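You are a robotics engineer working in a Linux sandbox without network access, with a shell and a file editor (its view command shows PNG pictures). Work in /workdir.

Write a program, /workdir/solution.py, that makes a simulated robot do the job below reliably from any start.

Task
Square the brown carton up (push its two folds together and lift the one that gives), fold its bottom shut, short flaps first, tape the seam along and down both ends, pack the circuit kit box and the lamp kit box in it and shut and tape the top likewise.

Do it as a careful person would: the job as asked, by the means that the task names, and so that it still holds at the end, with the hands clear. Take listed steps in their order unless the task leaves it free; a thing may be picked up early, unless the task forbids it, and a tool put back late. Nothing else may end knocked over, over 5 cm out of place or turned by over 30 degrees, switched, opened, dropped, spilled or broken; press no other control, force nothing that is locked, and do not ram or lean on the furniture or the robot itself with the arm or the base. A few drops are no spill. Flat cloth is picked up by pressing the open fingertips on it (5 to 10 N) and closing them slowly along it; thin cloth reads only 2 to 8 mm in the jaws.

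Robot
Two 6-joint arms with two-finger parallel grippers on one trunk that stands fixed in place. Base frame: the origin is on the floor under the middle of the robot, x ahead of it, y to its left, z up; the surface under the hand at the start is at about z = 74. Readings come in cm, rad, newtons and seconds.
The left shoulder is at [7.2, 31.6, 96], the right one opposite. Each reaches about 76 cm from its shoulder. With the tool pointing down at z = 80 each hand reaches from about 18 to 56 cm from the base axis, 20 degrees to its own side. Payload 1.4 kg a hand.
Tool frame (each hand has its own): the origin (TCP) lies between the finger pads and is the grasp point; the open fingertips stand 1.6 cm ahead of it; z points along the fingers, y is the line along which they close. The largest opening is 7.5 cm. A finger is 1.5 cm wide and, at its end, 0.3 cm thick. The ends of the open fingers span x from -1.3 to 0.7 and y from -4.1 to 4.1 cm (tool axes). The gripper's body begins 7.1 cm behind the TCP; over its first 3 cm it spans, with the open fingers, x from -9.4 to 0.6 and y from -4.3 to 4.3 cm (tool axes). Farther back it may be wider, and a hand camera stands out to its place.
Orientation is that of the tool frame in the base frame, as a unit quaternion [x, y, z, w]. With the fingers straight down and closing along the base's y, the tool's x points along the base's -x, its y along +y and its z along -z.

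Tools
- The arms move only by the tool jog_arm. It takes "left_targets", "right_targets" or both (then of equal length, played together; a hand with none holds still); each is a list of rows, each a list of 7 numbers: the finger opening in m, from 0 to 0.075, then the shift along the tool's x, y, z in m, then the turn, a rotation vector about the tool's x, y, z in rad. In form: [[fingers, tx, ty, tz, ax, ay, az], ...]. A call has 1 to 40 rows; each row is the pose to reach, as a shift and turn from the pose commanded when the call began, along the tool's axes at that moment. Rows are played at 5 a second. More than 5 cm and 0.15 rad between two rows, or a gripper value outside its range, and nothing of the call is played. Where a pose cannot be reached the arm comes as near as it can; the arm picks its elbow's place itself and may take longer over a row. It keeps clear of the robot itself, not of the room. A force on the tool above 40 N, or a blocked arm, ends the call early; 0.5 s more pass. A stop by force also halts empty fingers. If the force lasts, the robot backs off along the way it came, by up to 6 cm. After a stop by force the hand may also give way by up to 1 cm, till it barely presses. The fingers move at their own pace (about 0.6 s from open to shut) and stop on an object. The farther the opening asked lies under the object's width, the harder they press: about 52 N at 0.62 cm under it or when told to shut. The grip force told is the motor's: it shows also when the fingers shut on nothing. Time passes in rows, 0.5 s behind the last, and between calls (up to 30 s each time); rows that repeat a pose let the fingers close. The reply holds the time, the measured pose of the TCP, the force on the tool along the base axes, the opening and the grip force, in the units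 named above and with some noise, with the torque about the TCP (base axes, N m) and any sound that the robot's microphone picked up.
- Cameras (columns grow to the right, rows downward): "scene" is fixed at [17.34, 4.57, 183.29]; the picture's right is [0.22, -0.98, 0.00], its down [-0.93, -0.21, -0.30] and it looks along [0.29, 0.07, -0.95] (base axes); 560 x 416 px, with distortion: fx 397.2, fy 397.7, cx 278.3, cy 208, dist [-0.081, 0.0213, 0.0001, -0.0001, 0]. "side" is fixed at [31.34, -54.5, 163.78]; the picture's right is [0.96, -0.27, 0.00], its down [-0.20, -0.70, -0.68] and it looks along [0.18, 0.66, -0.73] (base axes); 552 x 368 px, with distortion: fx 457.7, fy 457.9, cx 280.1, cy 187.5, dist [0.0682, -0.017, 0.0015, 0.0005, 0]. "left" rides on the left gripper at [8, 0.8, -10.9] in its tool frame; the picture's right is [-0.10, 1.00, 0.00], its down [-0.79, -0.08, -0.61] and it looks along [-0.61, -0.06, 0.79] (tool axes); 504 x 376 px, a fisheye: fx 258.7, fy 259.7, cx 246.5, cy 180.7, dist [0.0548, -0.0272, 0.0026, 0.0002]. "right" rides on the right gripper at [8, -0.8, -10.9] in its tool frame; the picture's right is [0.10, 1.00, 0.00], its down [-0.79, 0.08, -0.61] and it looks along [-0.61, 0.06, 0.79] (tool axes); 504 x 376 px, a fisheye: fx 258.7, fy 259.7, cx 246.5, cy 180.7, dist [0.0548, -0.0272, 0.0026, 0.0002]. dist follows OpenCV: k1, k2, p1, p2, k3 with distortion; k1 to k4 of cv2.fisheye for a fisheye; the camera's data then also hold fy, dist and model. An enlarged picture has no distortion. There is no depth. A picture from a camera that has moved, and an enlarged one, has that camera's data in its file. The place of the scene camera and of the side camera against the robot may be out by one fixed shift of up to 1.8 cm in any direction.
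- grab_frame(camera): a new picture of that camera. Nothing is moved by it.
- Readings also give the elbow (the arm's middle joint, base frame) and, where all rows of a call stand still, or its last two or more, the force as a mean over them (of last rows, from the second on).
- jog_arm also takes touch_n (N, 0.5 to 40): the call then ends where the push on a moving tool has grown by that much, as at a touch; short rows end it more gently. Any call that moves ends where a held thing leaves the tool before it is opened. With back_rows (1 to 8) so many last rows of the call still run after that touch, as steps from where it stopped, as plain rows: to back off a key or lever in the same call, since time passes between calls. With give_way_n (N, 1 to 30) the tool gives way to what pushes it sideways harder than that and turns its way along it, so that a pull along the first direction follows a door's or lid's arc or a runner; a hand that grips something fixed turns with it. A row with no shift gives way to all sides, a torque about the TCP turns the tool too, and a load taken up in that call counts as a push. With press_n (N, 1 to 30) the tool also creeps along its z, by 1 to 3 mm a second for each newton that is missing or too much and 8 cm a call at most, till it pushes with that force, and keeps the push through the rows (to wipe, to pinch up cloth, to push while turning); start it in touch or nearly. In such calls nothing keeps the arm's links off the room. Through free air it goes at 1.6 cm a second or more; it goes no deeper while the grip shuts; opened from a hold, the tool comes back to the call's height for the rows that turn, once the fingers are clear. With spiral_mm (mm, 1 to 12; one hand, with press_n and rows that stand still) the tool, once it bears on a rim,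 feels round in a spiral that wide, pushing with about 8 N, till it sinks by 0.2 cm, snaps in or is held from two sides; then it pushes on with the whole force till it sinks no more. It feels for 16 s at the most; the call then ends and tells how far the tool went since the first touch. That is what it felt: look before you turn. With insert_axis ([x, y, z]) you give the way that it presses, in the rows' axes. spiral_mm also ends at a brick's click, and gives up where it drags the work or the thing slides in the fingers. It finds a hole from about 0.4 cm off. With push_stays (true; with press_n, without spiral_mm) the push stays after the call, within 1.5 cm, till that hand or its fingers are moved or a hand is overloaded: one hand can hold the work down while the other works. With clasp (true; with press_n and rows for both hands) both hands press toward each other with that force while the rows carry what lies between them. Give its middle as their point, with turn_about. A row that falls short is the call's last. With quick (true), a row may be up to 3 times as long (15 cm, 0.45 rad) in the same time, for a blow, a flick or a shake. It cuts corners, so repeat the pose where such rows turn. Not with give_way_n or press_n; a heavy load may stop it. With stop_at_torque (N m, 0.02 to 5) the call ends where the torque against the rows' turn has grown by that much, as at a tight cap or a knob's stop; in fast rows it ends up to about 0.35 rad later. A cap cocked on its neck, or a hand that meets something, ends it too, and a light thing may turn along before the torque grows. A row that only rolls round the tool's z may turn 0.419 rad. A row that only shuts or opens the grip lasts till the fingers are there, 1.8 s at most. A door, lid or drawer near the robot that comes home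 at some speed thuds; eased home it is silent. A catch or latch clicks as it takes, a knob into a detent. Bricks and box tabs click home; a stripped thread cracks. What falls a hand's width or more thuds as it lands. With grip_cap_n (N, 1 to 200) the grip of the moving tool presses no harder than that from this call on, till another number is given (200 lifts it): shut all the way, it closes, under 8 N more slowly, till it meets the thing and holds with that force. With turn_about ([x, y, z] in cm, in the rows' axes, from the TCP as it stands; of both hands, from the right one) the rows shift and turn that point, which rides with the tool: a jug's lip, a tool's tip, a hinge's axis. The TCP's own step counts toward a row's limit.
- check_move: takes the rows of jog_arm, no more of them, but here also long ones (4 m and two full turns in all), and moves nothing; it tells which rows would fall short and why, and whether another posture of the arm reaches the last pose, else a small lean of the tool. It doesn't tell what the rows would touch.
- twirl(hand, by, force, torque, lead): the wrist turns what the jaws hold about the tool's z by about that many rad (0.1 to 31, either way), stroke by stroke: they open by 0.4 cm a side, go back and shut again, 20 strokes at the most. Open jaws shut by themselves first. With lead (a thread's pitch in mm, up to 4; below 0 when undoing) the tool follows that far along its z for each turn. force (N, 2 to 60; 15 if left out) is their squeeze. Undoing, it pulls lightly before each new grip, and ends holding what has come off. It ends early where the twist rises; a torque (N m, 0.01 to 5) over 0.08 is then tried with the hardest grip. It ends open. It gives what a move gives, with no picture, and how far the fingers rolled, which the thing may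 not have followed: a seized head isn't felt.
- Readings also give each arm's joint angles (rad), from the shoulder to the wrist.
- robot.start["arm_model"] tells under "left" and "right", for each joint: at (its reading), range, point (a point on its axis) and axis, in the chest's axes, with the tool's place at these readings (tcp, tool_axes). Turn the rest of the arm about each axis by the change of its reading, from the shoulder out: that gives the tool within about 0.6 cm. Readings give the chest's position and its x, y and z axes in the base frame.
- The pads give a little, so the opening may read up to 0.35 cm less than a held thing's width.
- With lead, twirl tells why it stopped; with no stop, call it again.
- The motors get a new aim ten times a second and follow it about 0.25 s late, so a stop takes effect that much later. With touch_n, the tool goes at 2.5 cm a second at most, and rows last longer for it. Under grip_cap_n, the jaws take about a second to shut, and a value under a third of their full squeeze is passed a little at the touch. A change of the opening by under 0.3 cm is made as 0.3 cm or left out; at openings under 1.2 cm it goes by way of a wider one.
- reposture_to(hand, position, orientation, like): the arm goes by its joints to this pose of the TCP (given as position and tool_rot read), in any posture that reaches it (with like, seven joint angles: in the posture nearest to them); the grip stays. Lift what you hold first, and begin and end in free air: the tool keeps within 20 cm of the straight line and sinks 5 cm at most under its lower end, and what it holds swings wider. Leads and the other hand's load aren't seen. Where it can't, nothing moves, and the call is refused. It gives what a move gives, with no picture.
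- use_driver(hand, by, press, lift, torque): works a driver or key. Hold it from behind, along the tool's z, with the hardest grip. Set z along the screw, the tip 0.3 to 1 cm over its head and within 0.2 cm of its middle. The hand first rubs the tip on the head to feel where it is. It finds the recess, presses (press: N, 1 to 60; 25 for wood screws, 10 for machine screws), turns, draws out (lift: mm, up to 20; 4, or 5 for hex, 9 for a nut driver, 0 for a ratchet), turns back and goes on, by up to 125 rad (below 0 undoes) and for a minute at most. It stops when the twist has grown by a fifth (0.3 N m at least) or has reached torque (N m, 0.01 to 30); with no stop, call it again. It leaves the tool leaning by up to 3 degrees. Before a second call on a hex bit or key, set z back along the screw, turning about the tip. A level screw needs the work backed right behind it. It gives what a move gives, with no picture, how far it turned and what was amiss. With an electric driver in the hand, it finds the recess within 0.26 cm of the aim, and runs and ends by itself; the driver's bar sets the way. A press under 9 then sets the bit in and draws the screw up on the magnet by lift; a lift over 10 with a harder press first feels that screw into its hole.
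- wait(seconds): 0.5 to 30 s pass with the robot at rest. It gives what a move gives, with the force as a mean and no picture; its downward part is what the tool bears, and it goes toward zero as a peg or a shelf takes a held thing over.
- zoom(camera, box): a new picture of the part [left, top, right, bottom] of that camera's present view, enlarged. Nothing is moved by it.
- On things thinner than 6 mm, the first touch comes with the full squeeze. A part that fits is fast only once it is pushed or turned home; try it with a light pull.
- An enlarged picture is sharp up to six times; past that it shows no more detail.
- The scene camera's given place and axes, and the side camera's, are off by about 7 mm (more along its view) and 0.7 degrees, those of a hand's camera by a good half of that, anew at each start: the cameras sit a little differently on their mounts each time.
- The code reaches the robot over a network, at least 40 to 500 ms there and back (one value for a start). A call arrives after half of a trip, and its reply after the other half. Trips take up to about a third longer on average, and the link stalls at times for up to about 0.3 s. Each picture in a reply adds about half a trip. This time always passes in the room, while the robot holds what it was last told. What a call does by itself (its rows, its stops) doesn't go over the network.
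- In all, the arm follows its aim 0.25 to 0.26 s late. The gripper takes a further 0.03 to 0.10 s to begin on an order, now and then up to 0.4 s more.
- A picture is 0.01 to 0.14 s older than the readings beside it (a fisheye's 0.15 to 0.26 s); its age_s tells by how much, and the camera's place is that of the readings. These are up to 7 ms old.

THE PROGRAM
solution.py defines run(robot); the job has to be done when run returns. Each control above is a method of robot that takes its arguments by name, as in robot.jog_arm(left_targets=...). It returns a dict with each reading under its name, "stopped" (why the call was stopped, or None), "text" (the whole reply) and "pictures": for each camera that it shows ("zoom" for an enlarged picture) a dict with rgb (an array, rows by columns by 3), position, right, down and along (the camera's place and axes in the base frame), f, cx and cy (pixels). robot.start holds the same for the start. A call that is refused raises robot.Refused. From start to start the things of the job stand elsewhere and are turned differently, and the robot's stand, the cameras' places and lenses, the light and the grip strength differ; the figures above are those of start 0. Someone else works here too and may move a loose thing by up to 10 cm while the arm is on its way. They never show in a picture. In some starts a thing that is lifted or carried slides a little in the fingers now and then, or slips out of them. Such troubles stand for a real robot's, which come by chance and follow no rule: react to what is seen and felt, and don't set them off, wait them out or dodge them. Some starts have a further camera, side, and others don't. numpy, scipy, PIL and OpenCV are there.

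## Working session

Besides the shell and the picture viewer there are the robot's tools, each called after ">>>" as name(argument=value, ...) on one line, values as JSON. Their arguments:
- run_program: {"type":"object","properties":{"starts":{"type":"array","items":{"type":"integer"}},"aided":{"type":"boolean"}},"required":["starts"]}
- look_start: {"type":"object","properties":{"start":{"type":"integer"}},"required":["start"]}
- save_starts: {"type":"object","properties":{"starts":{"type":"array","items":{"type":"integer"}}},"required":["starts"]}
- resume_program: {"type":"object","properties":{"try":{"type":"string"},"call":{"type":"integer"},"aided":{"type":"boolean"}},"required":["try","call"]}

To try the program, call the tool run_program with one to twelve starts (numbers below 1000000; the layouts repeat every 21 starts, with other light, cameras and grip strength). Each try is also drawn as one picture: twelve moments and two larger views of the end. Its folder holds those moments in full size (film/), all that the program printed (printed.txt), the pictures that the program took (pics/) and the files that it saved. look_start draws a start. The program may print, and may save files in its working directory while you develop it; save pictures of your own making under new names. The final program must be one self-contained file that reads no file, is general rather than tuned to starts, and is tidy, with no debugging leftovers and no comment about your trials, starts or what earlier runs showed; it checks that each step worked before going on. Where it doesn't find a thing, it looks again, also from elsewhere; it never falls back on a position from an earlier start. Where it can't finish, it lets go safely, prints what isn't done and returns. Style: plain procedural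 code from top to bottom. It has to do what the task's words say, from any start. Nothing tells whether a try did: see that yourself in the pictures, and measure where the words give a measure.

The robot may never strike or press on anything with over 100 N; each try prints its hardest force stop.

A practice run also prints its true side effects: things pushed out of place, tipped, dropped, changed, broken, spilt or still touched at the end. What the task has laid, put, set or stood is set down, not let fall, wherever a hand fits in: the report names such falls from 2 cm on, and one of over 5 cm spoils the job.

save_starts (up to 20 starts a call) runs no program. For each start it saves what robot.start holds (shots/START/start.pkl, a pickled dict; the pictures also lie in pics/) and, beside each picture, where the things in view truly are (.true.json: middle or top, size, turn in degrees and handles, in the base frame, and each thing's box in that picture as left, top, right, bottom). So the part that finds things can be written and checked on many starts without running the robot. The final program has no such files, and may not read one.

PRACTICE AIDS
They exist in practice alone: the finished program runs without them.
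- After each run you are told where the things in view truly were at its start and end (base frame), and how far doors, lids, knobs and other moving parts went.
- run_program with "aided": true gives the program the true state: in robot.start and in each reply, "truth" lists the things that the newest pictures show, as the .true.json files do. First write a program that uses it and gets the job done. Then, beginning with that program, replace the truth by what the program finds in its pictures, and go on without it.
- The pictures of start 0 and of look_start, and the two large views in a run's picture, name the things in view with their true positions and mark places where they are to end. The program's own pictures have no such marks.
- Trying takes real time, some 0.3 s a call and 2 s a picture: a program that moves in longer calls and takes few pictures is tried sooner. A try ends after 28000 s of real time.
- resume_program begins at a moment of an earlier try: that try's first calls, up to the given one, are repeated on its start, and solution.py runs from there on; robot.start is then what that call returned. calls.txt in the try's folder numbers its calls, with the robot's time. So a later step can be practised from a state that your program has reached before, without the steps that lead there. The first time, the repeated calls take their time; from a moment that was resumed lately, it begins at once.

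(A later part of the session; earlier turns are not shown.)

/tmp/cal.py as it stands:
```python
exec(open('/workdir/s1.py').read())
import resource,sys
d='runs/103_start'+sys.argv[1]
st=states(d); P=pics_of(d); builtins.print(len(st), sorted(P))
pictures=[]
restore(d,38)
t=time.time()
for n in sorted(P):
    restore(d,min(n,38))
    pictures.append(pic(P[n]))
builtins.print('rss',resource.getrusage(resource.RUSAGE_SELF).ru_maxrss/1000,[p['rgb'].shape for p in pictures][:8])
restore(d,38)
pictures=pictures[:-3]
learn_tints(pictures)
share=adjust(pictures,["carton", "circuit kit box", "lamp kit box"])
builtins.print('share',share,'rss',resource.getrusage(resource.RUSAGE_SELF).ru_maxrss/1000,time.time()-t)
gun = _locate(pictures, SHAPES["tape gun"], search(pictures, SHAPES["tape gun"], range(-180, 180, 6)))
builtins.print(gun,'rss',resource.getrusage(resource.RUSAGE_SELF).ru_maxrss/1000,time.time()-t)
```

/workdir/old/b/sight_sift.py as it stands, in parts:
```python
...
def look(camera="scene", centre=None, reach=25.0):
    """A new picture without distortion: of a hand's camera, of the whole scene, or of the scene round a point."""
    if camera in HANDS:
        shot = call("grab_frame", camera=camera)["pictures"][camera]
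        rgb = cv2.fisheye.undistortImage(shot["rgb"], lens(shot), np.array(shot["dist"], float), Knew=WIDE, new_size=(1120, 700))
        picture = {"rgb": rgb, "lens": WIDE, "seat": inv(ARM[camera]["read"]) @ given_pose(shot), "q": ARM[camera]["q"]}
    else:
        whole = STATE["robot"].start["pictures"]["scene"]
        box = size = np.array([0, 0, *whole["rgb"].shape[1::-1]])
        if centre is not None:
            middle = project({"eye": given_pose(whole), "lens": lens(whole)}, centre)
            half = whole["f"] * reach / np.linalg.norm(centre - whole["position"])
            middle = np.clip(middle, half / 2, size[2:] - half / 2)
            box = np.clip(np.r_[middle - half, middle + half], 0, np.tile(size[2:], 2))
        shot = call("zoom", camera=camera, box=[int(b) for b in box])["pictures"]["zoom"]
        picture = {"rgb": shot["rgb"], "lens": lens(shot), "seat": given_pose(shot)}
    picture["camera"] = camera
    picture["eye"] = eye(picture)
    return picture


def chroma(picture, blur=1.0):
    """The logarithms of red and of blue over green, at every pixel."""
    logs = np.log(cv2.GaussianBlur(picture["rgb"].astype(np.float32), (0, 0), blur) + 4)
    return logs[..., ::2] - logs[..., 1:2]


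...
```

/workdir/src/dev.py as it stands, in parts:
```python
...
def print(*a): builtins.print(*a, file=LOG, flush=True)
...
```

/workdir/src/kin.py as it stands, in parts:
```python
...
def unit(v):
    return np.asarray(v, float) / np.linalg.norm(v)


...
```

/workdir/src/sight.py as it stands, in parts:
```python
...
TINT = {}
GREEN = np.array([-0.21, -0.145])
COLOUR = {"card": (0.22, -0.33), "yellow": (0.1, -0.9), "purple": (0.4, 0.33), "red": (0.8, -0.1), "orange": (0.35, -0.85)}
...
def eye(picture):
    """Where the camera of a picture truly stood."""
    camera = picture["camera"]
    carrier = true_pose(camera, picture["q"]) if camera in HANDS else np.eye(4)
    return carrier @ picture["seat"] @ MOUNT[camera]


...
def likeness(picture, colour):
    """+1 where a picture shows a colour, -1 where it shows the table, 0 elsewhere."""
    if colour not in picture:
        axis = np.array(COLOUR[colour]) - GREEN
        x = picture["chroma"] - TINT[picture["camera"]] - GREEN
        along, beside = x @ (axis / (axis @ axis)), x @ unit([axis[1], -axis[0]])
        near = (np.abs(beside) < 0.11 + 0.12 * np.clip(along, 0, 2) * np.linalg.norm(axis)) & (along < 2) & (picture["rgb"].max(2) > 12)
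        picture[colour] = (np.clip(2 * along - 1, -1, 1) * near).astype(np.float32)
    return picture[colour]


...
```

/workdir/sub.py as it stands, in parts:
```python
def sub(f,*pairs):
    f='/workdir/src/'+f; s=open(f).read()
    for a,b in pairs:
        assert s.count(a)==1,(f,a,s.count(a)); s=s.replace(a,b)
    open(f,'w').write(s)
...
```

```bash
cd /workdir && grep -n 'chroma\|"rgb"\|likeness' src/*.py | cut -c1-200; cat src/tape.py
```

```text
src/sight.py:82:        rgb = cv2.fisheye.undistortImage(shot["rgb"], lens(shot), np.array(shot["dist"], float), Knew=WIDE, new_size=(1120, 700))
src/sight.py:83:        picture = {"rgb": rgb, "lens": WIDE, "seat": inv(ARM[camera]["read"]) @ given_pose(shot), "q": ARM[camera]["q"]}
src/sight.py:93:        picture = {"rgb": shot["rgb"], "lens": lens(shot), "seat": given_pose(shot)}
src/sight.py:94:    logs = np.log(cv2.GaussianBlur(picture["rgb"].astype(np.float32), (0, 0), 1.0) + 4)
src/sight.py:95:    picture.update(camera=camera, chroma=logs[..., ::2] - logs[..., 1:2])
src/sight.py:103:        colours = np.vstack([p["chroma"][::4, ::4][p["rgb"][::4, ::4, 1] > 45] for p in pictures if p["camera"] == camera])
src/sight.py:107:def likeness(picture, colour):
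src/sight.py:111:        x = picture["chroma"] - TINT[picture["camera"]] - GREEN
src/sight.py:113:        near = (np.abs(beside) < 0.11 + 0.12 * np.clip(along, 0, 2) * np.linalg.norm(axis)) & (along < 2) & (picture["rgb"].max(2) > 12)
src/sight.py:119:    """The likeness to a colour that a picture shows at a two-dimensional array of points."""
src/sight.py:120:    return cv2.remap(likeness(picture, colour), project(picture, points).astype(np.float32), None, cv2.INTER_LINEAR)
src/sight.py:153:    size = np.array(picture["rgb"].shape[1::-1])
src/sight.py:170:    sums = np.pad(profile(likeness(picture, colour), index, np.arange(-reach - 5, reach + 5) + 0.5).cumsum(1), ((0, 0), (1, 0)))
src/sight.py:404:    STATE.update(robot=robot, packed=[], scene={**whole, "rgb": None, "size": whole["rgb"].shape[1::-1]})
src/tape.py:99:    red = likeness(picture, "red")[30:350:2, 300:900:2] > 0
src/tape.py:254:        return cv2.remap(picture["chroma"], project(picture, points).astype(np.float32), None, cv2.INTER_LINEAR)


# ---------------------------------------------------------------- taping

GUN = "tape gun"
GUN_PLANE = frame(2.9 * UP)
GUN_WEIGHT = 4.4
HANDLE = np.array([np.add(corner, 0.43 * unit(way)) for corner in itertools.product((-29.02, -19), (2.83, 4.37), (-1.27, 1.27))
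                   for way in itertools.product((-1, 0, 1), repeat=3) if any(way)])


def gun_grasp(pitch):
    return frame([-19, 3.6, 0], tool(0, pitch))


def gun_at(W, s, h, lean):
    """The gun with its roller at a place by the seam and its handle leaning toward the robot."""
    return W @ frame([s, 0, h], rot("y", lean) @ [[0, -1, 0], [0, 0, 1], [-1, 0, 0]])


def rolling(W, s, h, lean, along=0.0, up=0.0):
    return gun_at(W, s, h, lean) @ STATE["grasp"], None, W[:3, :3] @ [along, 0, up], inv(STATE["grasp"])[:3, 3]


def roller(W):
    return at(inv(W) @ ARM["right"]["pose"], inv(STATE["grasp"])[:3, 3])


def on_tape(W, h, press=0.0):
    """The left fingertips beside the far half of the seam."""
    return W @ tip([-4, -2, h], tool(121, 42, -90)), 0, -press * UP


def taking_ease(grasp):
    """How easily the right hand takes the gun up and puts it back with a grasp."""
    poses = [placed(*place, z) @ grasp for place in (PLACE[GUN], STATE.get("home", PLACE[GUN])) for z in (2.9, 6, 10)]
    return min(min(margin("right", T) + 2, 5 * clear("right", T, 5) + 2, 6 * from_beam("right", T) - 2) for T in poses)


def gun_ease(W, pitch, least=-np.inf):
    """How easily the right hand, holding the gun at that pitch, takes it up and follows the seam."""
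    grasp, worst = gun_grasp(pitch), 12.0
    for s, h, lean, push in ((-13.4, -4.2, 17, 0), (13.4, 1.5, 52, 0), (13, -2.5, 54, 0), (12.5, -5, 50, -10), (-12.5, -4.2, 17, 11)):
        T = gun_at(W, s, h, lean) @ grasp
        worst = min(worst, margin("right", T))
        if worst > least:
            sent = chain("right", reading_for("right", T)[0] + lead("right", T, push * W[:3, 0], inv(grasp)[:3, 3]))[2]
            worst = min(worst, margin("right", sent) + 3, 5 * clear("right", sent, 2.2, [(BEAM[0], BEAM[1] + 2)]) + 1)
        if worst <= least:
            return worst
    return min(worst, taking_ease(grasp))


def taping_place():
    """Where the carton is best shut and taped: the seam has to lie at the right reach and slant for the right arm."""
    others = obstacles("carton")

    def score(option, least):
        W = deck(option[:3])
        worst = min(3 * room(rim(W @ frame([-2, 0, 0]), 9.2, 5)), standing_room(option[:3], others) + 2)
        if worst > least:
            worst = min(worst, gun_ease(W, option[3], least))
        if worst > least:
            worst = min(worst, 2 + ease("left", [on_wall(W, 0)[0], poke(W, -25)[0], poke(W, 88)[0], across(W, 7, 7)[0], across(W, 0, 5)[0], on_tape(W, 4)[0]], 3, others, least - 2))
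        if worst > least:
            worst = min(worst, ease("right", [in_corner(W, 6, 0, 54, 0, 0.3)[0], astride(W, 0)[0], astride(W, 90)[0]], 3, others, least))
        return worst

    options = []
    for reach, bearing, slant, pitch in itertools.product(range(38, 47), range(4, 54, 4), range(-32, -7, 4), range(36, 73, 6)):
        x, y, _ = BASE["right"] + rot("z", bearing)[:, 0] * reach
        options.append((abs(bearing - 30) / 16 + abs(reach - 41) / 4 + abs(slant + 20) / 16 + abs(pitch - 56) / 30, (x, y, bearing + slant - 180, pitch)))
    option, worst = choose(options, score)
    print("tape at", f1(option), "margin", round(worst, 1)) #D
    return np.array(option[:3]), worst


def gun_pitch():
    """The best pitch at which to hold the gun, and its ease."""
    return choose([(abs(pitch - 56) / 20, pitch) for pitch in range(33, 76, 3)], lambda pitch, least: gun_ease(deck(), pitch, least))


def hold_shut():
    """Bring the left fingertips down on both long flaps and press them flat."""
    W = deck()
    travel(left=across(W, 8, 7.5)[:2])
    move(left=across(W, 6, 7.5), hold=1, learn=["left"])
    move(left=[across(W, 3.8, 7.5), across(W, 2.2, 5.6, 8), across(W, 0.2, 4.8, 14)], step=0.8, hold=2)
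    settle("left", rounds=1)
    show("held", "l") #D


def fit_handle(points, axes):
    """The shift and turn about the grasp point, along some of their six axes, that lay the handle's points on the red
    that the right hand's camera sees; none if nothing does."""
    if DRY: return np.zeros(6) #D
    picture, grasp = look("right"), STATE["grasp"]
    picture["eye"] = grasp @ picture["seat"] @ MOUNT["right"]
    red = likeness(picture, "red")[30:350:2, 300:900:2] > 0
    steps = np.diag([0.2, 0.2, 0.2, 0.02, 0.02, 0.02])[axes]

    def misfit(v):
        seen = project(picture, at(twist(v @ steps), points - grasp[:3, 3]) + grasp[:3, 3])
        mask = cv2.fillConvexPoly(np.zeros(red.shape, np.uint8), cv2.convexHull((8 * (seen - [300, 30])).astype(np.int32)), 1, shift=4)
        return np.sum(mask != red) / max(red.sum(), 500) + 0.0004 * v[1:] @ v[1:]

    first = min(np.outer(np.arange(-12, 20), np.eye(len(axes))[0]), key=misfit)
    best = minimize(misfit, first, method="Nelder-Mead", options={"initial_simplex": first + np.eye(len(axes) + 1, len(axes)), "xatol": 0.05})
    print("  handle", f1(best.x @ steps * [1, 1, 1, 57.3, 57.3, 57.3]), round(best.fun, 2)) #D
    return best.x @ steps * (best.fun < 0.2)


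def follow_gun():
    """Allow for the gun's having turned or slid between the pads; tell by how many degrees it has just turned."""
    slip, pivot = fit_handle(STATE["handle"], [4, 0, 5]) * [1, 0, 0, 0, 1, 0], frame(STATE["grasp"][:3, 3])
    STATE["grasp"] = pivot @ inv(twist(slip)) @ inv(pivot) @ STATE["grasp"]
    ARM["right"]["held"]["grasp"] = GUN_PLANE @ STATE["grasp"]
    return np.degrees(abs(slip[4]))


def take_gun():
    """Take the gun up and bring it beside the carton's far end; if it turns in the fingers on the way, take it anew."""
    for _ in range(6):
        find(GUN, ["right"])
        pitch, worst = gun_pitch()
        print("gun pitch", pitch, "margin", round(worst, 1)) #D
        expect(worst > -8, "the tape gun lies out of reach")
        STATE["grasp"] = gun_grasp(pitch)
        if take("right", GUN, GUN_PLANE @ STATE["grasp"], 5, 2.2, 200):
            STATE.setdefault("home", PLACE[GUN])
            STATE["handle"] = HANDLE + fit_handle(HANDLE, [2, 0, 1])[:3]
            ARM["right"]["load"] = (GUN_WEIGHT, at(inv(STATE["grasp"]), [-11.5, 4.5, 0]))
            move(right=raised("right", ARM["right"]["aim"], 12), step=1.5, hold=1, fresh=True)
            move(right=swing("right", ARM["right"]["aim"], aside("right", rolling(deck(), -14.5, 3, 30)[0], -18)), hold=1)
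            if follow_gun() < 5:
                return
            put_back("right", STATE["home"])
    raise Stuck("the tape gun could not be taken up")


def roll_to(*way, learn=("right",)):
    return move(right=rolling(deck(), *way), step=0.5, turn=0.05, hold=1, learn=learn)


def track():
    """Follow the carton, which may slide a little under the hands, and the gun, which may slide in the fingers."""
    place = locate([look_at("carton")], SHAPES["carton"], PLACE["carton"])
    print("  track", None if place is None else f1(place - PLACE["carton"])) #D
    if place is not None:
        PLACE["carton"] = place
    if (ARM["right"].get("held") or {}).get("name") == GUN:
        follow_gun()


def reach_past(*way):
    """Draw the roller on, against the pull of the tape, until it has come as far along the seam as it should."""
    for _ in range(4):
        roll_to(*way)
        track()
        if roller(deck())[0] > way[0] - 0.5:
            break


def stick(s, h, lean, up):
    """Press the roller on a wall, harder and harder, until the tape is heard to take; gives the push that did it."""
    heard = len(STATE["heard"])
    for push in -np.sign(s) * np.array([4, 7, 9, 11, 13]):
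        roll_to(s, h, lean, push, up)
        glook(f"press {push}") #D
        if "rip" in STATE["heard"][heard:]:
            break
    return np.sign(push) * np.clip(abs(push) + 2, 10, 13)


def land():
    """Take the roller over the far edge and set it on the flaps, so far in that it cannot catch on that edge."""
    for s in (-9.7, -9.1, -8.5):
        reach_past(s, 2.6, 27)
        glook("over") #D
        roll_to(s + 0.3, 1.2, 28, 0, -10, learn=())
        glook("land") #D
        if roller(deck())[0] > -10.3:
            roll_to(-8, 1.2, 28, 0, -10)
            glook("press", "side") #D
            if roller(deck())[0] > -9.9:
                return
        roll_to(-12, 3, 27, learn=())
    raise Stuck("the roller did not come over the edge")


def tape():
    """Lay one strip up the far wall, along the seam and down the near wall, and cut it; tell whether the tape was heard
    to run on the far wall, which no camera sees."""
    W = deck()
    R = W[:3, :3]
    move(right=swing("right", ARM["right"]["aim"], rolling(W, -14.5, 3, 30)[0], 3) + [rolling(W, -14.5, -2, 22)], hold=1)
    follow_gun()
    move(left=(ARM["left"]["aim"], None, -33 * UP), right=rolling(W, -13.6, -4, 17), step=0.5, hold=1, learn=["right"])
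    settle("right", rounds=2, within=0.3)
    glook("ready"); show("", "l") #D
    heard = len(STATE["heard"])
    push = stick(-12.4, -4, 17, 0)
    for h, lean in ((-2.8, 18), (-1.6, 20), (-0.4, 23)):
        roll_to(-12.4, h, lean, push, 2, learn=())
        glook("up") #D
    track()
    roll_to(-12.4, 3, 25, learn=())
    glook("high") #D
    on_far_wall = STATE["heard"][heard:].count("rip") >= 2
    land()
    move(left=[shifted("left", R @ [0.5, -2, 3.5]), shifted("left", R @ [-1, -13, 8])], fresh=True)
    move(left=swing("left", ARM["left"]["aim"], frame(R @ [3, -16, 8]) @ on_tape(deck(), 0)[0], 3))
    for s, lean in ((-3, 36), (2, 42), (7, 45)):
        track()
        roll_to(s, 1.2, lean, 0, -10)
        glook("top") #D
    track()
    move(left=[on_tape(deck(), 4), on_tape(deck(), 1)], hold=1)
    move(left=on_tape(deck(), 0, 24), step=0.6, hold=1, learn=["left"])
    track()
    glook("held"); show("", "l") #D
    roll_to(10.3, 1.2, 48, 0, -8)
    glook("edge") #D
    reach_past(13.2, 1.2, 52)
    glook("corner") #D
    roll_to(13, -1, 54)
    roll_to(12.9, -2.5, 54)
    glook("corner") #D
    push = stick(12.4, -2.5, 54, -1)
    for h, lean in ((-3.8, 53), (-5, 50)):
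        roll_to(12.4, h, lean, push, -2)
        glook("down") #D
    heard = len(STATE["heard"])
    for lean in (45, 40, 35, 30):
        roll_to(12.4, -5, lean, -8)
        glook("tilt") #D
        if "snap" in STATE["heard"][heard:]:
            break
    follow_gun()
    W = deck()
    above = rolling(W, 12, 5, 46)[0]
    move(right=[rolling(W, 14, -4, 42), rolling(W, 13.5, 2, 46), above], step=1, fresh=True)
    move(right=swing("right", above, aside("right", above, -25), 3))
    move(left=[shifted("left", 4 * UP), shifted("left", R @ [0, -14, 8])], fresh=True)
    return on_far_wall or DRY


def tape_seen(picture, line):
    """For each point of a line in the seam's plane, whether it is more orange there than the card to either side."""
    if DRY: return [1] #D

    def colours(offsets):
        points = at(deck(), [[(s, y, h) for y in offsets] for s, h in line])
        return cv2.remap(picture["chroma"], project(picture, points).astype(np.float32), None, cv2.INTER_LINEAR)

    card = np.median(colours(np.r_[-6:-4.4:0.25, 4.5:6.1:0.25]), axis=1)
    more = np.array([np.mean(colours(side * np.linspace(0.4, 1, 7)), axis=1) - card for side in (-1, 1)])
    print("  tape r", f1(more[..., 0].min(0), 2), "b", f1((-more[..., 1]).min(0), 2)) #D
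    return ((more[..., 0] > 0.045) | (more[..., 1] < -0.18)).all(0)


def well_taped():
    """Look at the seam, and with the left hand at the near wall; tell whether the tape runs all along and down them."""
    park(*HANDS)
    see_flaps(90, (90, 90), (46, 46))
    if np.mean(tape_seen(look_at("carton"), [(s, 0) for s in np.linspace(-10, 10, 11)])) < 0.8:
        return False
    set_carton(STATE["top"], 90, 90, 90)
    for view in (frame([16, -7, 3], tool(140, 40, -60)), frame([18, -4, 5], tool(150, 48, -50))):
        travel(left=(raised("left", deck() @ view, 1), 0))
        seen = np.mean(tape_seen(look("left"), [(11.2, h) for h in (-1, -1.6, -2.2, -2.8, -3.4)])) > 0.7
        if seen:
            break
    park("left")
    return seen
```

```bash
cd /workdir && cat src/kits.py sub.py ev.sh lg.sh
```

```text
# ---------------------------------------------------------------- kit boxes

KITS = ("circuit kit box", "lamp kit box")


def expect(condition, trouble):
    if not condition:
        raise Stuck(trouble)


def confirm(name, hand):
    """Look at a thing from a hand that hovers over it; tell whether it is still where it was."""
    pictures = (look_at(name), look(hand))
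    for loose in (1, 5):
        seen = [locate([picture], SHAPES[name], PLACE[name], loose) for picture in pictures]
        print("  confirm", name, *(None if place is None else f1(place - PLACE[name], 2) for place in seen)) #D
        seen = [place for place in seen if place is not None]
        if seen:
            if (np.abs(seen - PLACE[name]) > [2, 2, 10]).any():
                break
            PLACE[name] = seen[-1] if loose == 1 else PLACE[name]
            return True
    return False


def take(hand, name, grasp, opening, width, squeeze):
    """Close a hand on a thing that lies on the table; tell whether it is held."""
    STATE.update(busy=name, width=width) #D
    travel(**{hand: (raised(hand, placed(*PLACE[name]) @ grasp, 7), opening)})
    if not confirm(name, hand):
        return False
    T = placed(*PLACE[name]) @ grasp
    move(**{hand: raised(hand, T, 5.5)}, step=1, hold=1, learn=[hand])
    stopped = move(**{hand: T}, step=0.8, hold=1, touch_n=22)
    if not stopped:
        settle(hand, rounds=1, within=0.3)
        move(**{hand: (T, 0)}, hold=6, grip_cap_n=squeeze)
        show("gripped", [hand]) #D
        if abs(ARM[hand]["gap"] - width) < 0.6:
            ARM[hand]["held"] = {"name": name, "grasp": grasp, "opening": opening}
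            return True
        move(**{hand: (T, opening)}, hold=3)
    move(**{hand: raised(hand, T, 7)}, step=1.5, fresh=True, grip_cap_n=200)
    return False


def let_go(hand, opening, rise=7):
    T = ARM[hand]["aim"]
    ARM[hand].update(load=(0.0, np.zeros(3)), held=None)
    move(**{hand: T})
    move(**{hand: (T, opening)}, hold=3)
    move(**{hand: raised(hand, T, rise)}, step=1.5, fresh=True, grip_cap_n=200)
    STATE.update(busy=None, width=0) #D


def put_back(hand, place=None):
    """Set down what a hand holds at a place, or else where it was taken from."""
    held = ARM[hand]["held"]
    place = PLACE[held["name"]] if place is None else place
    P = placed(*place) @ held["grasp"]
    for _ in range(3):
        move(**{hand: swing(hand, ARM[hand]["aim"], raised(hand, P, 14)) + [frame(2.5 * UP) @ P]}, hold=1, fresh=True)
        settle(hand, rounds=2)
        move(**{hand: frame(-0.2 * UP) @ P}, step=0.5, hold=1)
        if apart(ARM[hand]["pose"], P)[0] < 2:
            break
        resync(hand)
    let_go(hand, held["opening"], 12)
    PLACE[held["name"]] = place


def after_drop(hand):
    """Take a hand that has lost its load up and away, without closing it on anything."""
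    print("DROPPED", S["n"], f1(ARM[hand]["pose"][:3, 3])) #D
    move(**{hand: (raised(hand, ARM[hand]["aim"], 8), 6)}, step=1.5, fresh=True, grip_cap_n=200)
    STATE.update(busy=None, width=0) #D
    park(hand)


def kit_grasp(flip, pitch, along):
    return frame([0, 0, 0], rot("z", flip)) @ frame([along, 0, 3.9 + max(0, 38 - pitch) / 8], tool(0, pitch))


def askew(grasp, skew):
    """A grasp turned about the upright; the closing jaws turn the box into line with them."""
    return frame(grasp[:3, 3], rot("z", skew) @ grasp[:3, :3])


def take_kit(hand, name, grasp):
    """Grip a kit box, gently enough not to crush it; tell whether it is held."""
    if take(hand, name, grasp, 7.3, 4.7, 30):
        ARM[hand]["load"] = (2.0, inv(grasp)[:3, 3])
    return bool(ARM[hand].get("held"))


def kit_rim(T):
    return rim(T @ frame(3 * UP), 8, 2.4)


def in_work_area(place):
    """How deep a kit box at a place lies in the part of the table where the standing carton is moved about."""
    return max(0, -distance(kit_rim(placed(*place)), [(placed(42, -4, 0), np.array([19, 25, 50]))]))


def kit_way(name, place, hand, grasp):
    """A kit box's straight way to a place, and the least height at which it and the hand pass over everything."""
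    way = [blend(placed(*PLACE[name]), placed(*place), s) for s in np.linspace(0, 1, 9)]
    others = obstacles(name)
    for height in (2.5, 8.5, 20):
        over = [frame(height * UP) @ T for T in way]
        if min(distance(rim(T, 8, 2.4), others) for T in over) > 1.2 and min(clear(hand, T @ grasp, 5, others) for T in over[1:-1]) > 1:
            break
    return way, height


def relay(name, hand, unfit):
    """The best grasp, skew and new place by which one hand can set a kit box down elsewhere, and how good they are."""
    A, others = placed(*PLACE[name]), obstacles(name)
    grasps = [((90 - pitch) / 15 + abs(along) / 2 + abs(skew) / 8, (kit_grasp(flip, pitch, along), skew))
              for flip in (0, 180) for pitch in (85, 70, 55, 45, 35, 28)
              for along, skew in ((0, 0), (-3, 0), (-5.5, 0), (-7, 0), (-6.5, -20), (-6.5, 20))]
    (grasp, skew), easy = choose(grasps, lambda g, least: ease(hand, [frame(z * UP) @ A @ askew(*g) for z in (0, 3)], 7.5, others, least))
    if easy < 0:
        return -np.inf, hand, grasp, skew, None

    def score(place, least):
        B, least = placed(*place), max(least, -150)
        fits = min(5 * room(kit_rim(B)), 4 * distance(kit_rim(B), others) - 4)
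        if fits > max(least, 0):
            fits = min(fits, ease(hand, [B @ grasp], 7.5, others, max(least, 0)))
        if fits <= max(least, 0):
            return -np.inf
        fits -= unfit(name, place)
        return fits - (kit_way(name, place, hand, grasp)[1] / 5) ** 2 if fits > least else fits

    turned = place_of(A @ frame([0, 0, 0], grasp[:3, :3] @ TOOL0.T))[2]
    options = []
    for x, y in itertools.product(range(30, 72, 3), range(-60, 62, 3)):
        outward = np.degrees(np.arctan2(y - BASE[hand][1], x - BASE[hand][0]))
        for turn in ((outward + off - turned + 180) % 360 - 180 for off in (0, -25, 25, -50, 50)):
            options.append((np.hypot(*(A[:2, 3] - [x, y])) / 8 + abs(turn) / 90, np.array([x, y, PLACE[name][2] + turn])))
    place, fits = choose(options, score)
    return fits + min(easy, 6), hand, grasp, skew, place


def shift_kit(name, unfit, least=-np.inf):
    """Carry a kit box low over the table, to the place that unfit(name, place) finds least fault with; tell whether there
    was a way that is good enough to try."""
    find(name)
    fits, hand, grasp, skew, place = max((relay(name, hand, unfit) for hand in HANDS), key=lambda plan: plan[0])
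    if fits <= least:
        print("no shift", name, round(max(fits, -999))) #D
        return False
    print("shift", name, hand, f1(PLACE[name]), "->", f1(place), "margin", round(fits), "h", kit_way(name, place, hand, grasp)[1], "p", round(np.degrees(np.arcsin(-grasp[2, 2]))), "skew", skew) #D
    if take_kit(hand, name, askew(grasp, skew)):
        ARM[hand]["held"]["grasp"] = grasp
        PLACE[name] = place_of(placed(*PLACE[name]) @ askew(grasp, skew) @ inv(grasp))
        way, height = kit_way(name, place, hand, grasp)
        try:
            move(**{hand: [raised(hand, T @ grasp, height) for T in way] + [raised(hand, way[-1] @ grasp, 1.2)]}, step=2, hold=1, fresh=True)
            show("carried", [hand]) #D
            move(**{hand: raised(hand, way[-1] @ grasp, -0.1)}, step=0.5, hold=1, learn=[hand])
            let_go(hand, 7.3)
            PLACE[name] = place
        except Dropped:
            after_drop(hand)
    park(hand)
    find(name)
    return True
def sub(f,*pairs):
    f='/workdir/src/'+f; s=open(f).read()
    for a,b in pairs:
        assert s.count(a)==1,(f,a,s.count(a)); s=s.replace(a,b)
    open(f,'w').write(s)
def swap(f,start,end,text):
    f='/workdir/src/'+f; s=open(f).read(); a=s.index(start); b=s.index(end,a+1) if end else len(s)
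    open(f,'w').write(s[:a]+text+s[b:])
#!/bin/bash
# events of a batch: ev.sh 093
for d in $(ls -d runs/$1_start* | sort -t t -k3 -n); do echo "== ${d##*/} $(grep -c . $d/log.txt)"; grep -E "\*\*|!!|STOP|Stopped|heard|find .* took|SHORT|resync|DROP|far flap|line up" $d/log.txt | grep -v "heard snap" | cut -c1-${W:-130} | head -${N:-8}; done
#!/bin/bash
# compact log: lg.sh run [from-regex] [to-regex]
f=runs/$1/log.txt
grep -vE "^\[[0-9]+\] +c |^\[[0-9]+\] (up|high|over|land|press|top|edge|corner|down|tilt|ready|held|B[0-9]+|start|A down|in|short) |  track|^[0-9]+ (near|touch|squeeze|lift|45|62|78|88|left|112|135|turn) " $f | cut -c1-${W:-150}
```

```bash
cd /workdir && df -h . | tail -1; du -sh runs; python3 - <<'E'
from sub import *
sub('sight.py',
('''    logs = np.log(cv2.GaussianBlur(picture["rgb"].astype(np.float32), (0, 0), 1.0) + 4)
    picture.update(camera=camera, chroma=logs[..., ::2] - logs[..., 1:2])
    picture["eye"] = eye(picture)
    return picture
''','''    picture["camera"] = camera
    picture["eye"] = eye(picture)
    return picture


def chroma(picture):
    """The logarithms of red over green and of blue over green."""
    logs = np.log(cv2.GaussianBlur(picture["rgb"].astype(np.float32), (0, 0), 1.0) + 4)
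    return logs[..., ::2] - logs[..., 1:2]
'''),
('p["chroma"][::4, ::4]','chroma(p)[::4, ::4]'),
('''        axis = np.array(COLOUR[colour]) - GREEN
        x = picture["chroma"] - TINT[picture["camera"]] - GREEN
        along, beside = x @ (axis / (axis @ axis)), x @ unit([axis[1], -axis[0]])
''','''        axis = np.array(COLOUR[colour]) - GREEN
        x = chroma(picture) - np.float32(TINT[picture["camera"]] + GREEN)
        along, beside = x @ np.float32(axis / (axis @ axis)), x @ np.float32(unit([axis[1], -axis[0]]))
'''),
('''        picture[colour] = (np.clip(2 * along - 1, -1, 1) * near).astype(np.float32)
    return picture[colour]
''','''        picture[colour] = np.rint(127 * np.clip(2 * along - 1, -1, 1) * near).astype(np.int8)
    return picture[colour] * np.float32(1 / 127)
'''))
sub('tape.py',('cv2.remap(picture["chroma"],','cv2.remap(chroma(picture),'))
E
python3 /tmp/cal.py 52; python3 -c "
import resource,cv2,numpy,scipy.optimize,scipy.spatial.transform;print(resource.getrusage(resource.RUSAGE_SELF).ru_maxrss/1000)"
```

```text
/dev/vda        252G   13G   70G  15% /
9.3G	runs
39 [2, 3, 4, 5, 6, 7, 8, 9, 10, 11, 13, 14, 16, 17, 19, 20, 22, 23, 25, 26, 28, 29, 31, 32, 34, 35, 37, 38, 39]
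rss 153.132 [(414, 560, 3), (414, 560, 3), (414, 560, 3), (414, 560, 3), (414, 560, 3), (414, 560, 3), (414, 560, 3), (414, 560, 3)]
share 0.9092323651452282 rss 225.58 8.276035070419312
[ 79.73 -44.43  -3.24] rss 256.524 11.369702577590942
91.192
```

```bash
cd /workdir && cat src/fold.py src/pack.py
```

```text
# ---------------------------------------------------------------- folding flaps
# These poses are written in the frame W of the carton's upper face: x runs along the seam toward the right hand's end,
# y toward the long flap that is folded first. Flap angles count from upright.

CREASING = 20


def standing(top, short, first, second):
    """The standing carton with its upper flaps at these angles."""
    faces = list(block([-11.2, -7.7, 0], [11.2, 7.7, top]))
    for turn, angle, hinge, half in ((0, first, 7.8, 11), (180, second, 7.8, 11), (90, short, 11.25, 7.3), (270, short, 11.25, 7.3)):
        flap = frame(top * UP, rot("z", turn)) @ frame([0, hinge, 0], rot("x", angle))
        faces.append(at(flap, [[-half, 0, 0], [half, 0, 0], [half, 0, 7.4], [-half, 0, 7.4]]))
    return {"card": np.array(faces)}


def set_carton(top, *flaps):
    STATE["top"], SHAPES["carton"] = top, standing(top, *flaps)


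def deck(place=None):
    return placed(*(PLACE["carton"] if place is None else place), STATE["top"])


def see_flaps(short, *guesses):
    """Look at the standing carton, whose long flaps should be near one of these pairs of angles; gives their angles."""
    set_carton(STATE["top"], short, *guesses[0])
    if DRY: return guesses[0] #D
    for _ in range(2):
        picture = look("scene", deck()[:3, 3] - 3 * UP, 26)
        fits = [fit([picture], lambda v: moved(standing(STATE["top"], short, *v[3:]), v[:3]), [*PLACE["carton"], *guess], [3, 3, 10] + [10 if any(guess) else 2] * 2)
                for guess in guesses]
        values, doubt, share = max(fits, key=lambda f: f[2])
        print("flaps", f1(values), f1(doubt, 2), round(share, 2)); parts() #D
        if share > 0.5 and (doubt[:3] < [0.3, 0.3, 1.5]).all():
            PLACE["carton"] = values[:3]
            set_carton(STATE["top"], short, *np.clip(values[3:], 0, 90))
            break
        find("carton")
    return values[3:]


def on_arc(angle, radius, off):
    """How far inward and up from a flap's hinge a point is that lies so far out along the flap and off its outer face."""
    a = np.radians(angle)
    return radius * np.sin(a) - off * np.cos(a), radius * np.cos(a) + off * np.sin(a)


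def on_short(W, hand, angle):
    """Shut fingertips on a short flap: aslant at first, so that they do not slip and let the walls skew, then along the seam."""
    inward, up = on_arc(angle, 5.2, 0.4)
    slant = np.clip((85 - angle) / 40, 0, 1)
    R = tool(20 + 38 * slant, 46) if hand == "left" else tool(180 - 58 * slant, 60 - 14 * slant)
    return W @ tip([SIGN[hand] * (11 - inward), 0, up - 0.2], R, (0.3, 0, 1.6)), 0


def in_corner(W, s, h, roll, opening, off):
    """The right hand with one fingertip in the corner between the short flap and the first long flap, the other outside."""
    return W @ tip([s, 7.45 - off, h], rot("x", roll) @ tool(180, 60), (0.6, opening / 2 + 0.15, 1.6)), opening


def on_wall(W, out, h=-1.5):
    """The open left fingertips by the wall under the second long flap."""
    return W @ tip([3, -7.7 - out, h], tool(90, 25), (-1.0, 0, 1.6)), 7


def astride(W, angle, press=None, side=0.0):
    """The right hand with one fingertip on the first long flap and the other outside its wall."""
    inward, up = on_arc(angle, 5.3, 0.3)
    spot, a = np.array([0.6, 3.15, 1.6]), np.radians(angle)
    force = np.array([0, -np.cos(a), -np.sin(a)]) * (max(0, angle - 25) / 8 if press is None else press) + [0, -side, 0]
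    return W @ tip([3, 7.6 - inward, up + 0.2], rot("x", -18) @ tool(180, 55), spot), 5.9, W[:3, :3] @ force, spot


def poke(W, angle):
    """The left fingertips on the second long flap."""
    inward, up = on_arc(angle, 6 - angle / 150, 0.5)
    return W @ tip([3, inward - 7.6, up + 0.2], tool(109, 12 + 0.35 * max(angle, 0))), 0


def across(W, h, opening, press=0.0, s=3.5):
    """The left fingertips on both sides of the seam."""
    return W @ tip([s, 0, h], tool(165, 35), (0.6, 0, 1.6)), opening, -press * UP


def fold_short(farthest):
    """Fold both short flaps at once, hold them till their creases have set, and keep the left one down."""
    W = deck()
    travel(**{hand: (raised(hand, on_short(W, hand, -25)[0], 3), 0) for hand in HANDS})
    move(**{hand: on_short(W, hand, -20) for hand in HANDS}, hold=1, learn=HANDS)
    for angles in ((0, 15, 30, 45), (55, 65, 77, 90), np.linspace(100, farthest, 3)):
        move(**{hand: [on_short(W, hand, a - SIGN[hand] * max(0, a - 100) / 12) for a in angles] for hand in HANDS}, step=1, hold=1, learn=HANDS)
        show("short"); snap() #D
    call("wait", seconds=CREASING)
    move(left=[on_short(W, "left", a) for a in (100, 92)], right=[on_short(W, "right", 90), raised("right", on_short(W, "right", 70)[0], 7)], step=1.5)


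def pinch_corner(W):
    """With the left short flap held down, press the right one down and tip the first long flap over both."""
    move(right=[in_corner(W, 9, 9, 30, 7.5, 1.3), in_corner(W, 7, 4, 30, 7.5, 1.3)], hold=1, fresh=True)
    move(right=in_corner(W, 6, -0.6, 30, 7.5, 1.3), step=1, hold=1, learn=["right"])
    show("down"); snap() #D
    move(right=[in_corner(W, 6, *way) for way in ((-0.6, 38, 5.5, 0.8), (-0.6, 46, 3.5, 0.5), (-0.4, 48, 2, 0.4), (-0.2, 48, 1.3, 0.4), (0, 48, 0, 0.3))], turn=0.04, hold=3)
    show("pinched"); snap() #D
    T = raised("left", ARM["left"]["aim"] @ frame([0, 0, -8]), 0.5)
    move(left=[T] + swing("left", T, aside("left", raised("left", T, 4), 25), 4), fresh=True)


def swing_round(place):
    """Slide the carton, pinched at its corner, to a place, and let go of it there."""
    A, B = deck(), deck(place)
    move(right=[in_corner(blend(A, B, s), 6, 0, 48, 0, 0.3) for s in np.linspace(0, 1, 7)[1:]], step=2, turn=0.08, hold=1)
    move(right=in_corner(B, 6, 0, 54, 0, 0.3), turn=0.04, hold=1, learn=["right"])
    settle("right", rounds=2)
    call("wait", seconds=CREASING)
    show("swung", "r"); snap() #D
    move(right=[in_corner(B, 6, *way) for way in ((0, 40, 0, 0.3), (0.1, 32, 0, 0.3), (0.3, 30, 2.6, 1.2), (5, 29, 3.5, 4), (9, 29, 3.5, 6.5))], step=1.5, turn=0.08)
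    PLACE["carton"] = np.array(place, float)


def fold_first():
    """Fold the first long flap against the left hand; tell whether it went down."""
    W = deck()
    travel(left=on_wall(W, 5, 0), right=(raised("right", astride(W, 0)[0], 5), 5.9))
    move(left=on_wall(W, 2), right=astride(W, 0), hold=1)
    move(left=on_wall(W, 0), right=astride(W, 15), step=1, hold=1, learn=HANDS)
    show("start"); snap() #D
    move(right=[astride(W, a) for a in (30, 45, 58)], step=0.8, hold=1)
    show("A half"); snap() #D
    if np.linalg.norm(miss("right")) > 2:
        move(left=on_wall(W, 5, 2), right=[astride(W, 15), raised("right", astride(W, 0)[0], 5)], step=1, fresh=True)
        return False
    move(right=[astride(W, 75), astride(W, 90, 12)], step=0.8, hold=1)
    show("A down"); snap() #D
    return True


def press_far_flap(farthest):
    """Crease the far short flap again, which has risen and bars the first long flap."""
    see_flaps(70, (22, 0))
    W, way = deck(), []
    for angle in (70, 90, farthest - 10):
        inward, up = on_arc(angle, 5.2, 0.4)
        way.append(W @ tip([inward - 11, -2, up - 0.2], tool(180, 62), (0.3, 0, 1.6)))
    above = way[0] @ frame([0, 0, -9])
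    travel(right=(above, 0))
    move(right=way, step=1, hold=1, learn=["right"])
    call("wait", seconds=CREASING)
    show("far flap", "r"); snap() #D
    move(right=[way[0], above], step=1.5, fresh=True)
    park("right")


def fold_second():
    """Fold the second long flap against the right hand, which holds the first one down, and let both rise."""
    W = deck()
    move(left=[on_wall(W, 3), poke(W, -25), poke(W, -10)], hold=1, fresh=True)
    for angle, side in ((10, 4), (25, 4), (40, 3), (55, 2), (70, 1), (88, 0)):
        move(left=poke(W, angle), right=astride(W, 90, 12, side), step=0.8, hold=1, learn=["left"])
        settle("left", rounds=1, within=0.3)
        show(f"B{angle}") #D
    snap() #D
    move(left=[poke(W, a) for a in (70, 50, 30)] + [frame(5 * UP - 4 * W[:3, 1]) @ poke(W, 30)[0]],
         right=[astride(W, a, 0) for a in (70, 50, 30)] + [frame(5 * UP + 8 * W[:3, 1]) @ astride(W, 30)[0]], step=1.5, hold=1, fresh=True)


# ---------------------------------------------------------------- moving the standing carton

def clasp(W, s, height, roll, out=0.0, force=0.0):
    """Both hands' fingertips on the long walls: at a small roll they hold the carton fast, at a large one it can swing."""
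    return {hand: (W @ tip([s, k * (7.7 + out), height], tool(-125 * k, 30, roll * k)), 0, force * (0.07 * UP - k * W[:3, 1])) for hand, k in SIGN.items()}


def together(*stations):
    return {hand: [station[hand] for station in stations] for hand in HANDS}


def close_in(*spot):
    travel(**{hand: way[:2] for hand, way in clasp(*spot, 4).items()})
    move(**clasp(*spot, 1), hold=1, learn=HANDS)
    settle(*HANDS, rounds=1, within=0.3)
    move(**together(clasp(*spot), clasp(*spot, 0, 12)), step=0.6, hold=2)


def back_out(*spot):
    move(**together(clasp(*spot), clasp(*spot, 3)), step=0.6)
    move(**{hand: raised(hand, way[0], 6) for hand, way in clasp(*spot, 7).items()}, fresh=True)


def turn_over():
    """Lift the carton between two fingertips under its middle, so that it swings over, and lay it on its bottom."""
    W = placed(*PLACE["carton"])
    close_in(W, -2.2, 9.6, 62)
    for s, height in ((-1.5, 12), (-1.5, 15), (-3, 18.5), (-11, 18.5), (-7, 15.5), (-3.5, 13), (-1, 10.5), (0, 8.8)):
        move(**clasp(W, s, height, 62, 0, 12), step=0.6, hold=1)
        if S.get("truth") and not DRY: b = S["truth"]["brown carton back wall"]; print(S["n"], "turn", f1(at(inv(W), cframe()[0])), f1(b["axis"], 2), *(f1(at(inv(W) @ ARM[h]["pose"], [-.3, 0, 1.6])) for h in HANDS)) #D
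    move(**clasp(W, 0, 8.4, 62, 0, 12), step=0.6)
    back_out(W, 0, 8.4, 62)
    set_carton(10.7, 0, 0, 0)


def line_up():
    """Slide the carton back to a good place for taping, if it has drifted from there."""
    now = gun_pitch()[1]
    if now > 2.5:
        return
    place, best = taping_place()
    A, B, spot = placed(*PLACE["carton"]), placed(*place), (0, STATE["top"] - 4, 35)
    reach = min(ease(hand, [clasp(W, *spot, 4)[hand][0] for W in (A, B)], 0, obstacles("carton")) for hand in HANDS)
    print("line up", f1(PLACE["carton"]), "margin", round(now), round(reach)) #D
    if best > now + 2 and reach > 0:
        close_in(A, *spot)
        for s in np.linspace(0, 1, 3 + int(np.dot(apart(A, B), [1, 15]) / 4))[1:]:
            move(**clasp(blend(A, B, s), *spot, 0, 12), step=0.6, hold=1)
        settle(*HANDS, rounds=2)
        back_out(B, *spot)
        PLACE["carton"] = place
        park(*HANDS)
        see_flaps(90, (90, 90), (46, 46))


def on_flap(W, side, pitch, h=3.5):
    """The right hand astride an upright long flap."""
    return W @ tip([4, 7.55 * side, h], tool(180, pitch))


def slide(place):
    """Pinch an upright long flap and slide the carton to a place."""
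    A, B = deck(), deck(place)
    if sum(apart(A, B)) < 0.1:
        return
    grips = [(abs(pitch - 60) / 15, (side, pitch)) for side in (-1, 1) for pitch in (45, 60, 75)]
    grip, easy = choose(grips, lambda g, least: ease("right", [on_flap(W, *g, h) for W in (A, B) for h in (3.5, 9)], 4, [], least))
    print("slide", grip, "margin", round(easy)) #D
    travel(right=(on_flap(A, *grip, 10), 4.5))
    move(right=on_flap(A, *grip), step=1.5, hold=1, learn=["right"])
    move(right=(on_flap(A, *grip), 0), hold=3)
    move(right=[on_flap(blend(A, B, s), *grip, 3.8) for s in np.linspace(0, 1, 7)[1:]], step=2, turn=0.08, hold=1)
    settle("right", rounds=2)
    move(right=[on_flap(B, *grip), (on_flap(B, *grip), 3)], hold=2)
    move(right=on_flap(B, *grip, 10), step=1.5)
    PLACE["carton"] = np.array(place, float)
    park("right")


# ---------------------------------------------------------------- packing

PITCHES = (88, 78, 68)


def in_carton(C, hand, pitch, across, height, tilt=0.0):
    """A hand that reaches into the open carton with its whole length inside the flaps."""
    k = SIGN[hand]
    return C @ frame([-k * (0.45 + 0.16 * (90 - pitch)), across, height + 4.3], rot("x", tilt) @ tool(90 + 90 * k, pitch))


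def way_in(C, hand, pitch, side):
    """From over the flaps down to the floor of the carton, on one side of it."""
    lower = ((0.5, 12, 10), (0.5, 7, 3), (1.5, 3, 5), (3.6, 0.6, 10)) if side > 0 else ((-1, 12, 5), (-2.6, 8, -4), (-2.8, 4, -7), (-2.8, 0.5, -7))
    return [in_carton(C, hand, pitch, *way) for way in ((2, 19.7, 24), *lower)]


def packing_ease(C, hand, pitch, least=-np.inf):
    return ease(hand, [way_in(C, hand, pitch, side)[i] for i, side in ((0, 1), (1, -1), (2, -1))], 5, [], least)


def packing_grasp(name, place, hands, least=-np.inf):
    """The best hand, pitch and grasp for taking a box from a place into the carton, and its ease."""
    A, others = placed(*place), obstacles(name)

    def grasp(pitch, flip):
        return kit_grasp(flip, pitch, 0.16 * (90 - pitch) - 0.5)

    def score(option, worst):
        hand, pitch, flip = option
        return min(hands[hand, pitch], ease(hand, [frame(z * UP) @ A @ grasp(pitch, flip) for z in (0, 5)], 7.5, others, max(worst, least)))

    (hand, pitch, flip), easy = choose([((90 - pitch) / 20, (hand, pitch, flip)) for hand, pitch in hands for flip in (0, 180)], score)
    return hand, pitch, grasp(pitch, flip), easy


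def seen_inside(name, hand, pitch):
    """Look into the carton from afar and from a hand over it; gives the points at the height of a packed box's top,
    in the carton's frame, where that box's colour is seen."""
    C, (colour,) = placed(*PLACE["carton"]), SHAPES[name]
    grid = np.mgrid[-11:11:0.5, -7.5:7.5:0.5, 6.9:7].transpose(1, 2, 3, 0)[:, :, 0]
    pictures = [look_at("carton")]
    travel(**{hand: (way_in(C, hand, pitch, 1)[0], 0)})
    pictures.append(look(hand))
    park(hand)
    if DRY: return np.zeros((300, 2)) #D
    for p in pictures: found = grid[sample(p, colour, at(C, grid)) > 0.3][:, :2]; print("  inside", name, len(found), f1(np.percentile(found, [3, 97], axis=0).T.ravel()) if len(found) else "") #D
    return grid[np.max([sample(picture, colour, at(C, grid)) for picture in pictures], axis=0) > 0.3][:, :2]


def carry_over(hand, goal):
    """Lift a box and bring it over the flaps, coming in from the side at their height."""
    start, held = ARM[hand]["aim"], ARM[hand]["held"]
    high, others = raised(hand, start, 20), obstacles(held["name"])
    side = np.sign(joints(hand, start)[0][0] - joints(hand, goal)[0][0])

    def route(deg):
        beside = aside(hand, goal, side * deg)
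        return [raised(hand, start, 8), high] + swing(hand, high, beside, 8) + swing(hand, beside, goal, 5)

    def score(deg, _):
        return 8 * min(1.5, *(min(distance(at(T @ inv(held["grasp"]), dots(KIT)), others), clear(hand, T, 5, others)) for T in route(deg)[1:-3]))

    deg, easy = choose([(deg / 30, deg) for deg in (10, 20, 30, 40, 50)], score)
    print("carry", deg, "margin", round(easy)) #D
    move(**{hand: route(deg)}, step=2.5, turn=0.09, hold=1, fresh=True)


def put_in(hand, pitch, side):
    """Set the box that a hand holds down in the carton; if it meets something there, put it back on the table."""
    carry_over(hand, frame(UP) @ way_in(placed(*PLACE["carton"]), hand, pitch, side)[0])
    track()
    way = way_in(placed(*PLACE["carton"]), hand, pitch, side)
    for i, T in enumerate(way):
        stopped = move(**{hand: T}, step=1, turn=0.05, hold=1, learn=[hand])
        show("in" if i else "over", [hand]); snap() #D
        if stopped or miss(hand)[2] > 1.3:
            move(**{hand: way[:i][::-1] + [frame(UP) @ way[0]]}, step=1, turn=0.05, fresh=True)
            move(**{hand: swing(hand, ARM[hand]["aim"], aside(hand, ARM[hand]["aim"], -35 * SIGN[hand]))})
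            put_back(hand)
            break
    else:
        move(**{hand: frame(-0.5 * UP) @ way[-1]}, step=0.5, hold=1, learn=[hand])
        ARM[hand].update(load=(0.0, np.zeros(3)), held=None)
        STATE.update(busy=None, width=0) #D
        move(**{hand: (ARM[hand]["aim"], 6.2)}, hold=3)
        show("let go", [hand]); snap() #D
        move(**{hand: [way[-1] @ frame([0, 0, -5]), (way[1], 3), (way[0], 0)]}, step=1.5, fresh=True, grip_cap_n=200)
    park(hand)


def pack():
    side, tried = 1, 0
    slide(packing_place(tried))
    for _ in range(14):
        left = [name for name in KITS if name not in STATE["packed"]]
        if not left:
            return
        see_flaps(0, (0, 0))
        C = placed(*PLACE["carton"])
        hands = {(hand, pitch): packing_ease(C, hand, pitch) for hand in HANDS for pitch in PITCHES}
        hands = {key: easy for key, easy in hands.items() if easy > min(3, max(hands.values()) - 1)}
        for name in left:
            find(name)
        left.sort(key=lambda name: -packing_grasp(name, PLACE[name], hands)[3])
        name, enough = left[0], min(8, max(hands.values()))
        hand, pitch, grasp, easy = packing_grasp(name, PLACE[name], hands)
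        print("pack", name, hand, pitch, "margin", round(easy), [(h[0], p, round(e)) for (h, p), e in hands.items()]) #D
        if easy < min(2, enough - 1):
            if not any(shift_kit(name, lambda name, spot: max(0, enough - packing_grasp(name, spot, hands)[3]), 5 - 5 * tried) for name in left):
                tried += 1
                slide(packing_place(tried))
        elif take_kit(hand, name, grasp):
            try:
                put_in(hand, pitch, side)
            except Dropped:
                after_drop(hand)
            see_flaps(0, (0, 0))
            inside = seen_inside(name, hand, pitch)
            if len(inside) > 100:
                side = -1 if np.median(inside[:, 1]) >= 0 else 1
                STATE["packed"].append(name)
                del PLACE[name]
    raise Stuck("the kit boxes could not be packed")


def standing_room(place, others):
    """How well the standing carton fits on the table at a place, and past the other things on its way there."""
    feet = [rim(blend(placed(*PLACE["carton"], 2), placed(*place, 2), s), 11.2, 7.7) for s in (0.35, 0.7, 1)]
    return min(2 * room(feet[-1]) + 10, 4 * distance(feet[-1], others), 4 * distance(np.vstack(feet), others) + 6)


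def folding_place(also=lambda place, least: 12):
    """Where the standing carton is best placed for its short flaps and for what else is to be done there, and how good that is."""
    others, now = obstacles("carton"), PLACE["carton"]

    def score(place, least):
        W, worst = deck(place), standing_room(place, others)
        for hand in HANDS:
            if worst > least:
                worst = min(worst, ease(hand, [on_short(W, hand, a)[0] for a in (-25, 90, 120)], 0, others, least))
        if worst > least:
            worst = min(worst, ease("right", [in_corner(W, 9, 9, 30, 7.5, 1.3)[0], in_corner(W, 6, 0, 48, 0, 0.3)[0]], 5, others, least))
        return min(worst, also(place, least)) if worst > least else worst

    options = [(4 + np.hypot(x - now[0], y - now[1]) / 10 + abs(yaw + 95) / 15, (x, y, yaw))
               for x in range(38, 53) for y in range(-22, 13, 2) for yaw in range(-125, -64, 10)]
    place, worst = choose([(0, tuple(now))] + options, score)
    print("fold at", f1(place), "margin", round(worst, 1)) #D
    return np.array(place, float), worst


def packing_place(tried):
    """At first a place where the left hand can pack; failing that, places for the right hand that leave room to fetch
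    boxes now on the left and now on the right."""
    if not tried:
        place, worst = folding_place(lambda place, least: packing_ease(placed(*place), "left", 78, least))
        if worst > 3:
            return place
    others = obstacles("carton")
    options = [(abs(y + (34, 12)[tried % 2]) / 2 + abs(x - 44) / 4 + abs(yaw + 180) / 20, (x, y, yaw))
               for x in range(38, 53, 2) for y in range(-40, -10, 2) for yaw in range(-200, -149, 10)]
    return np.array(choose(options, lambda place, least: min(standing_room(place, others), packing_ease(placed(*place), "right", 78, least)))[0], float)
```

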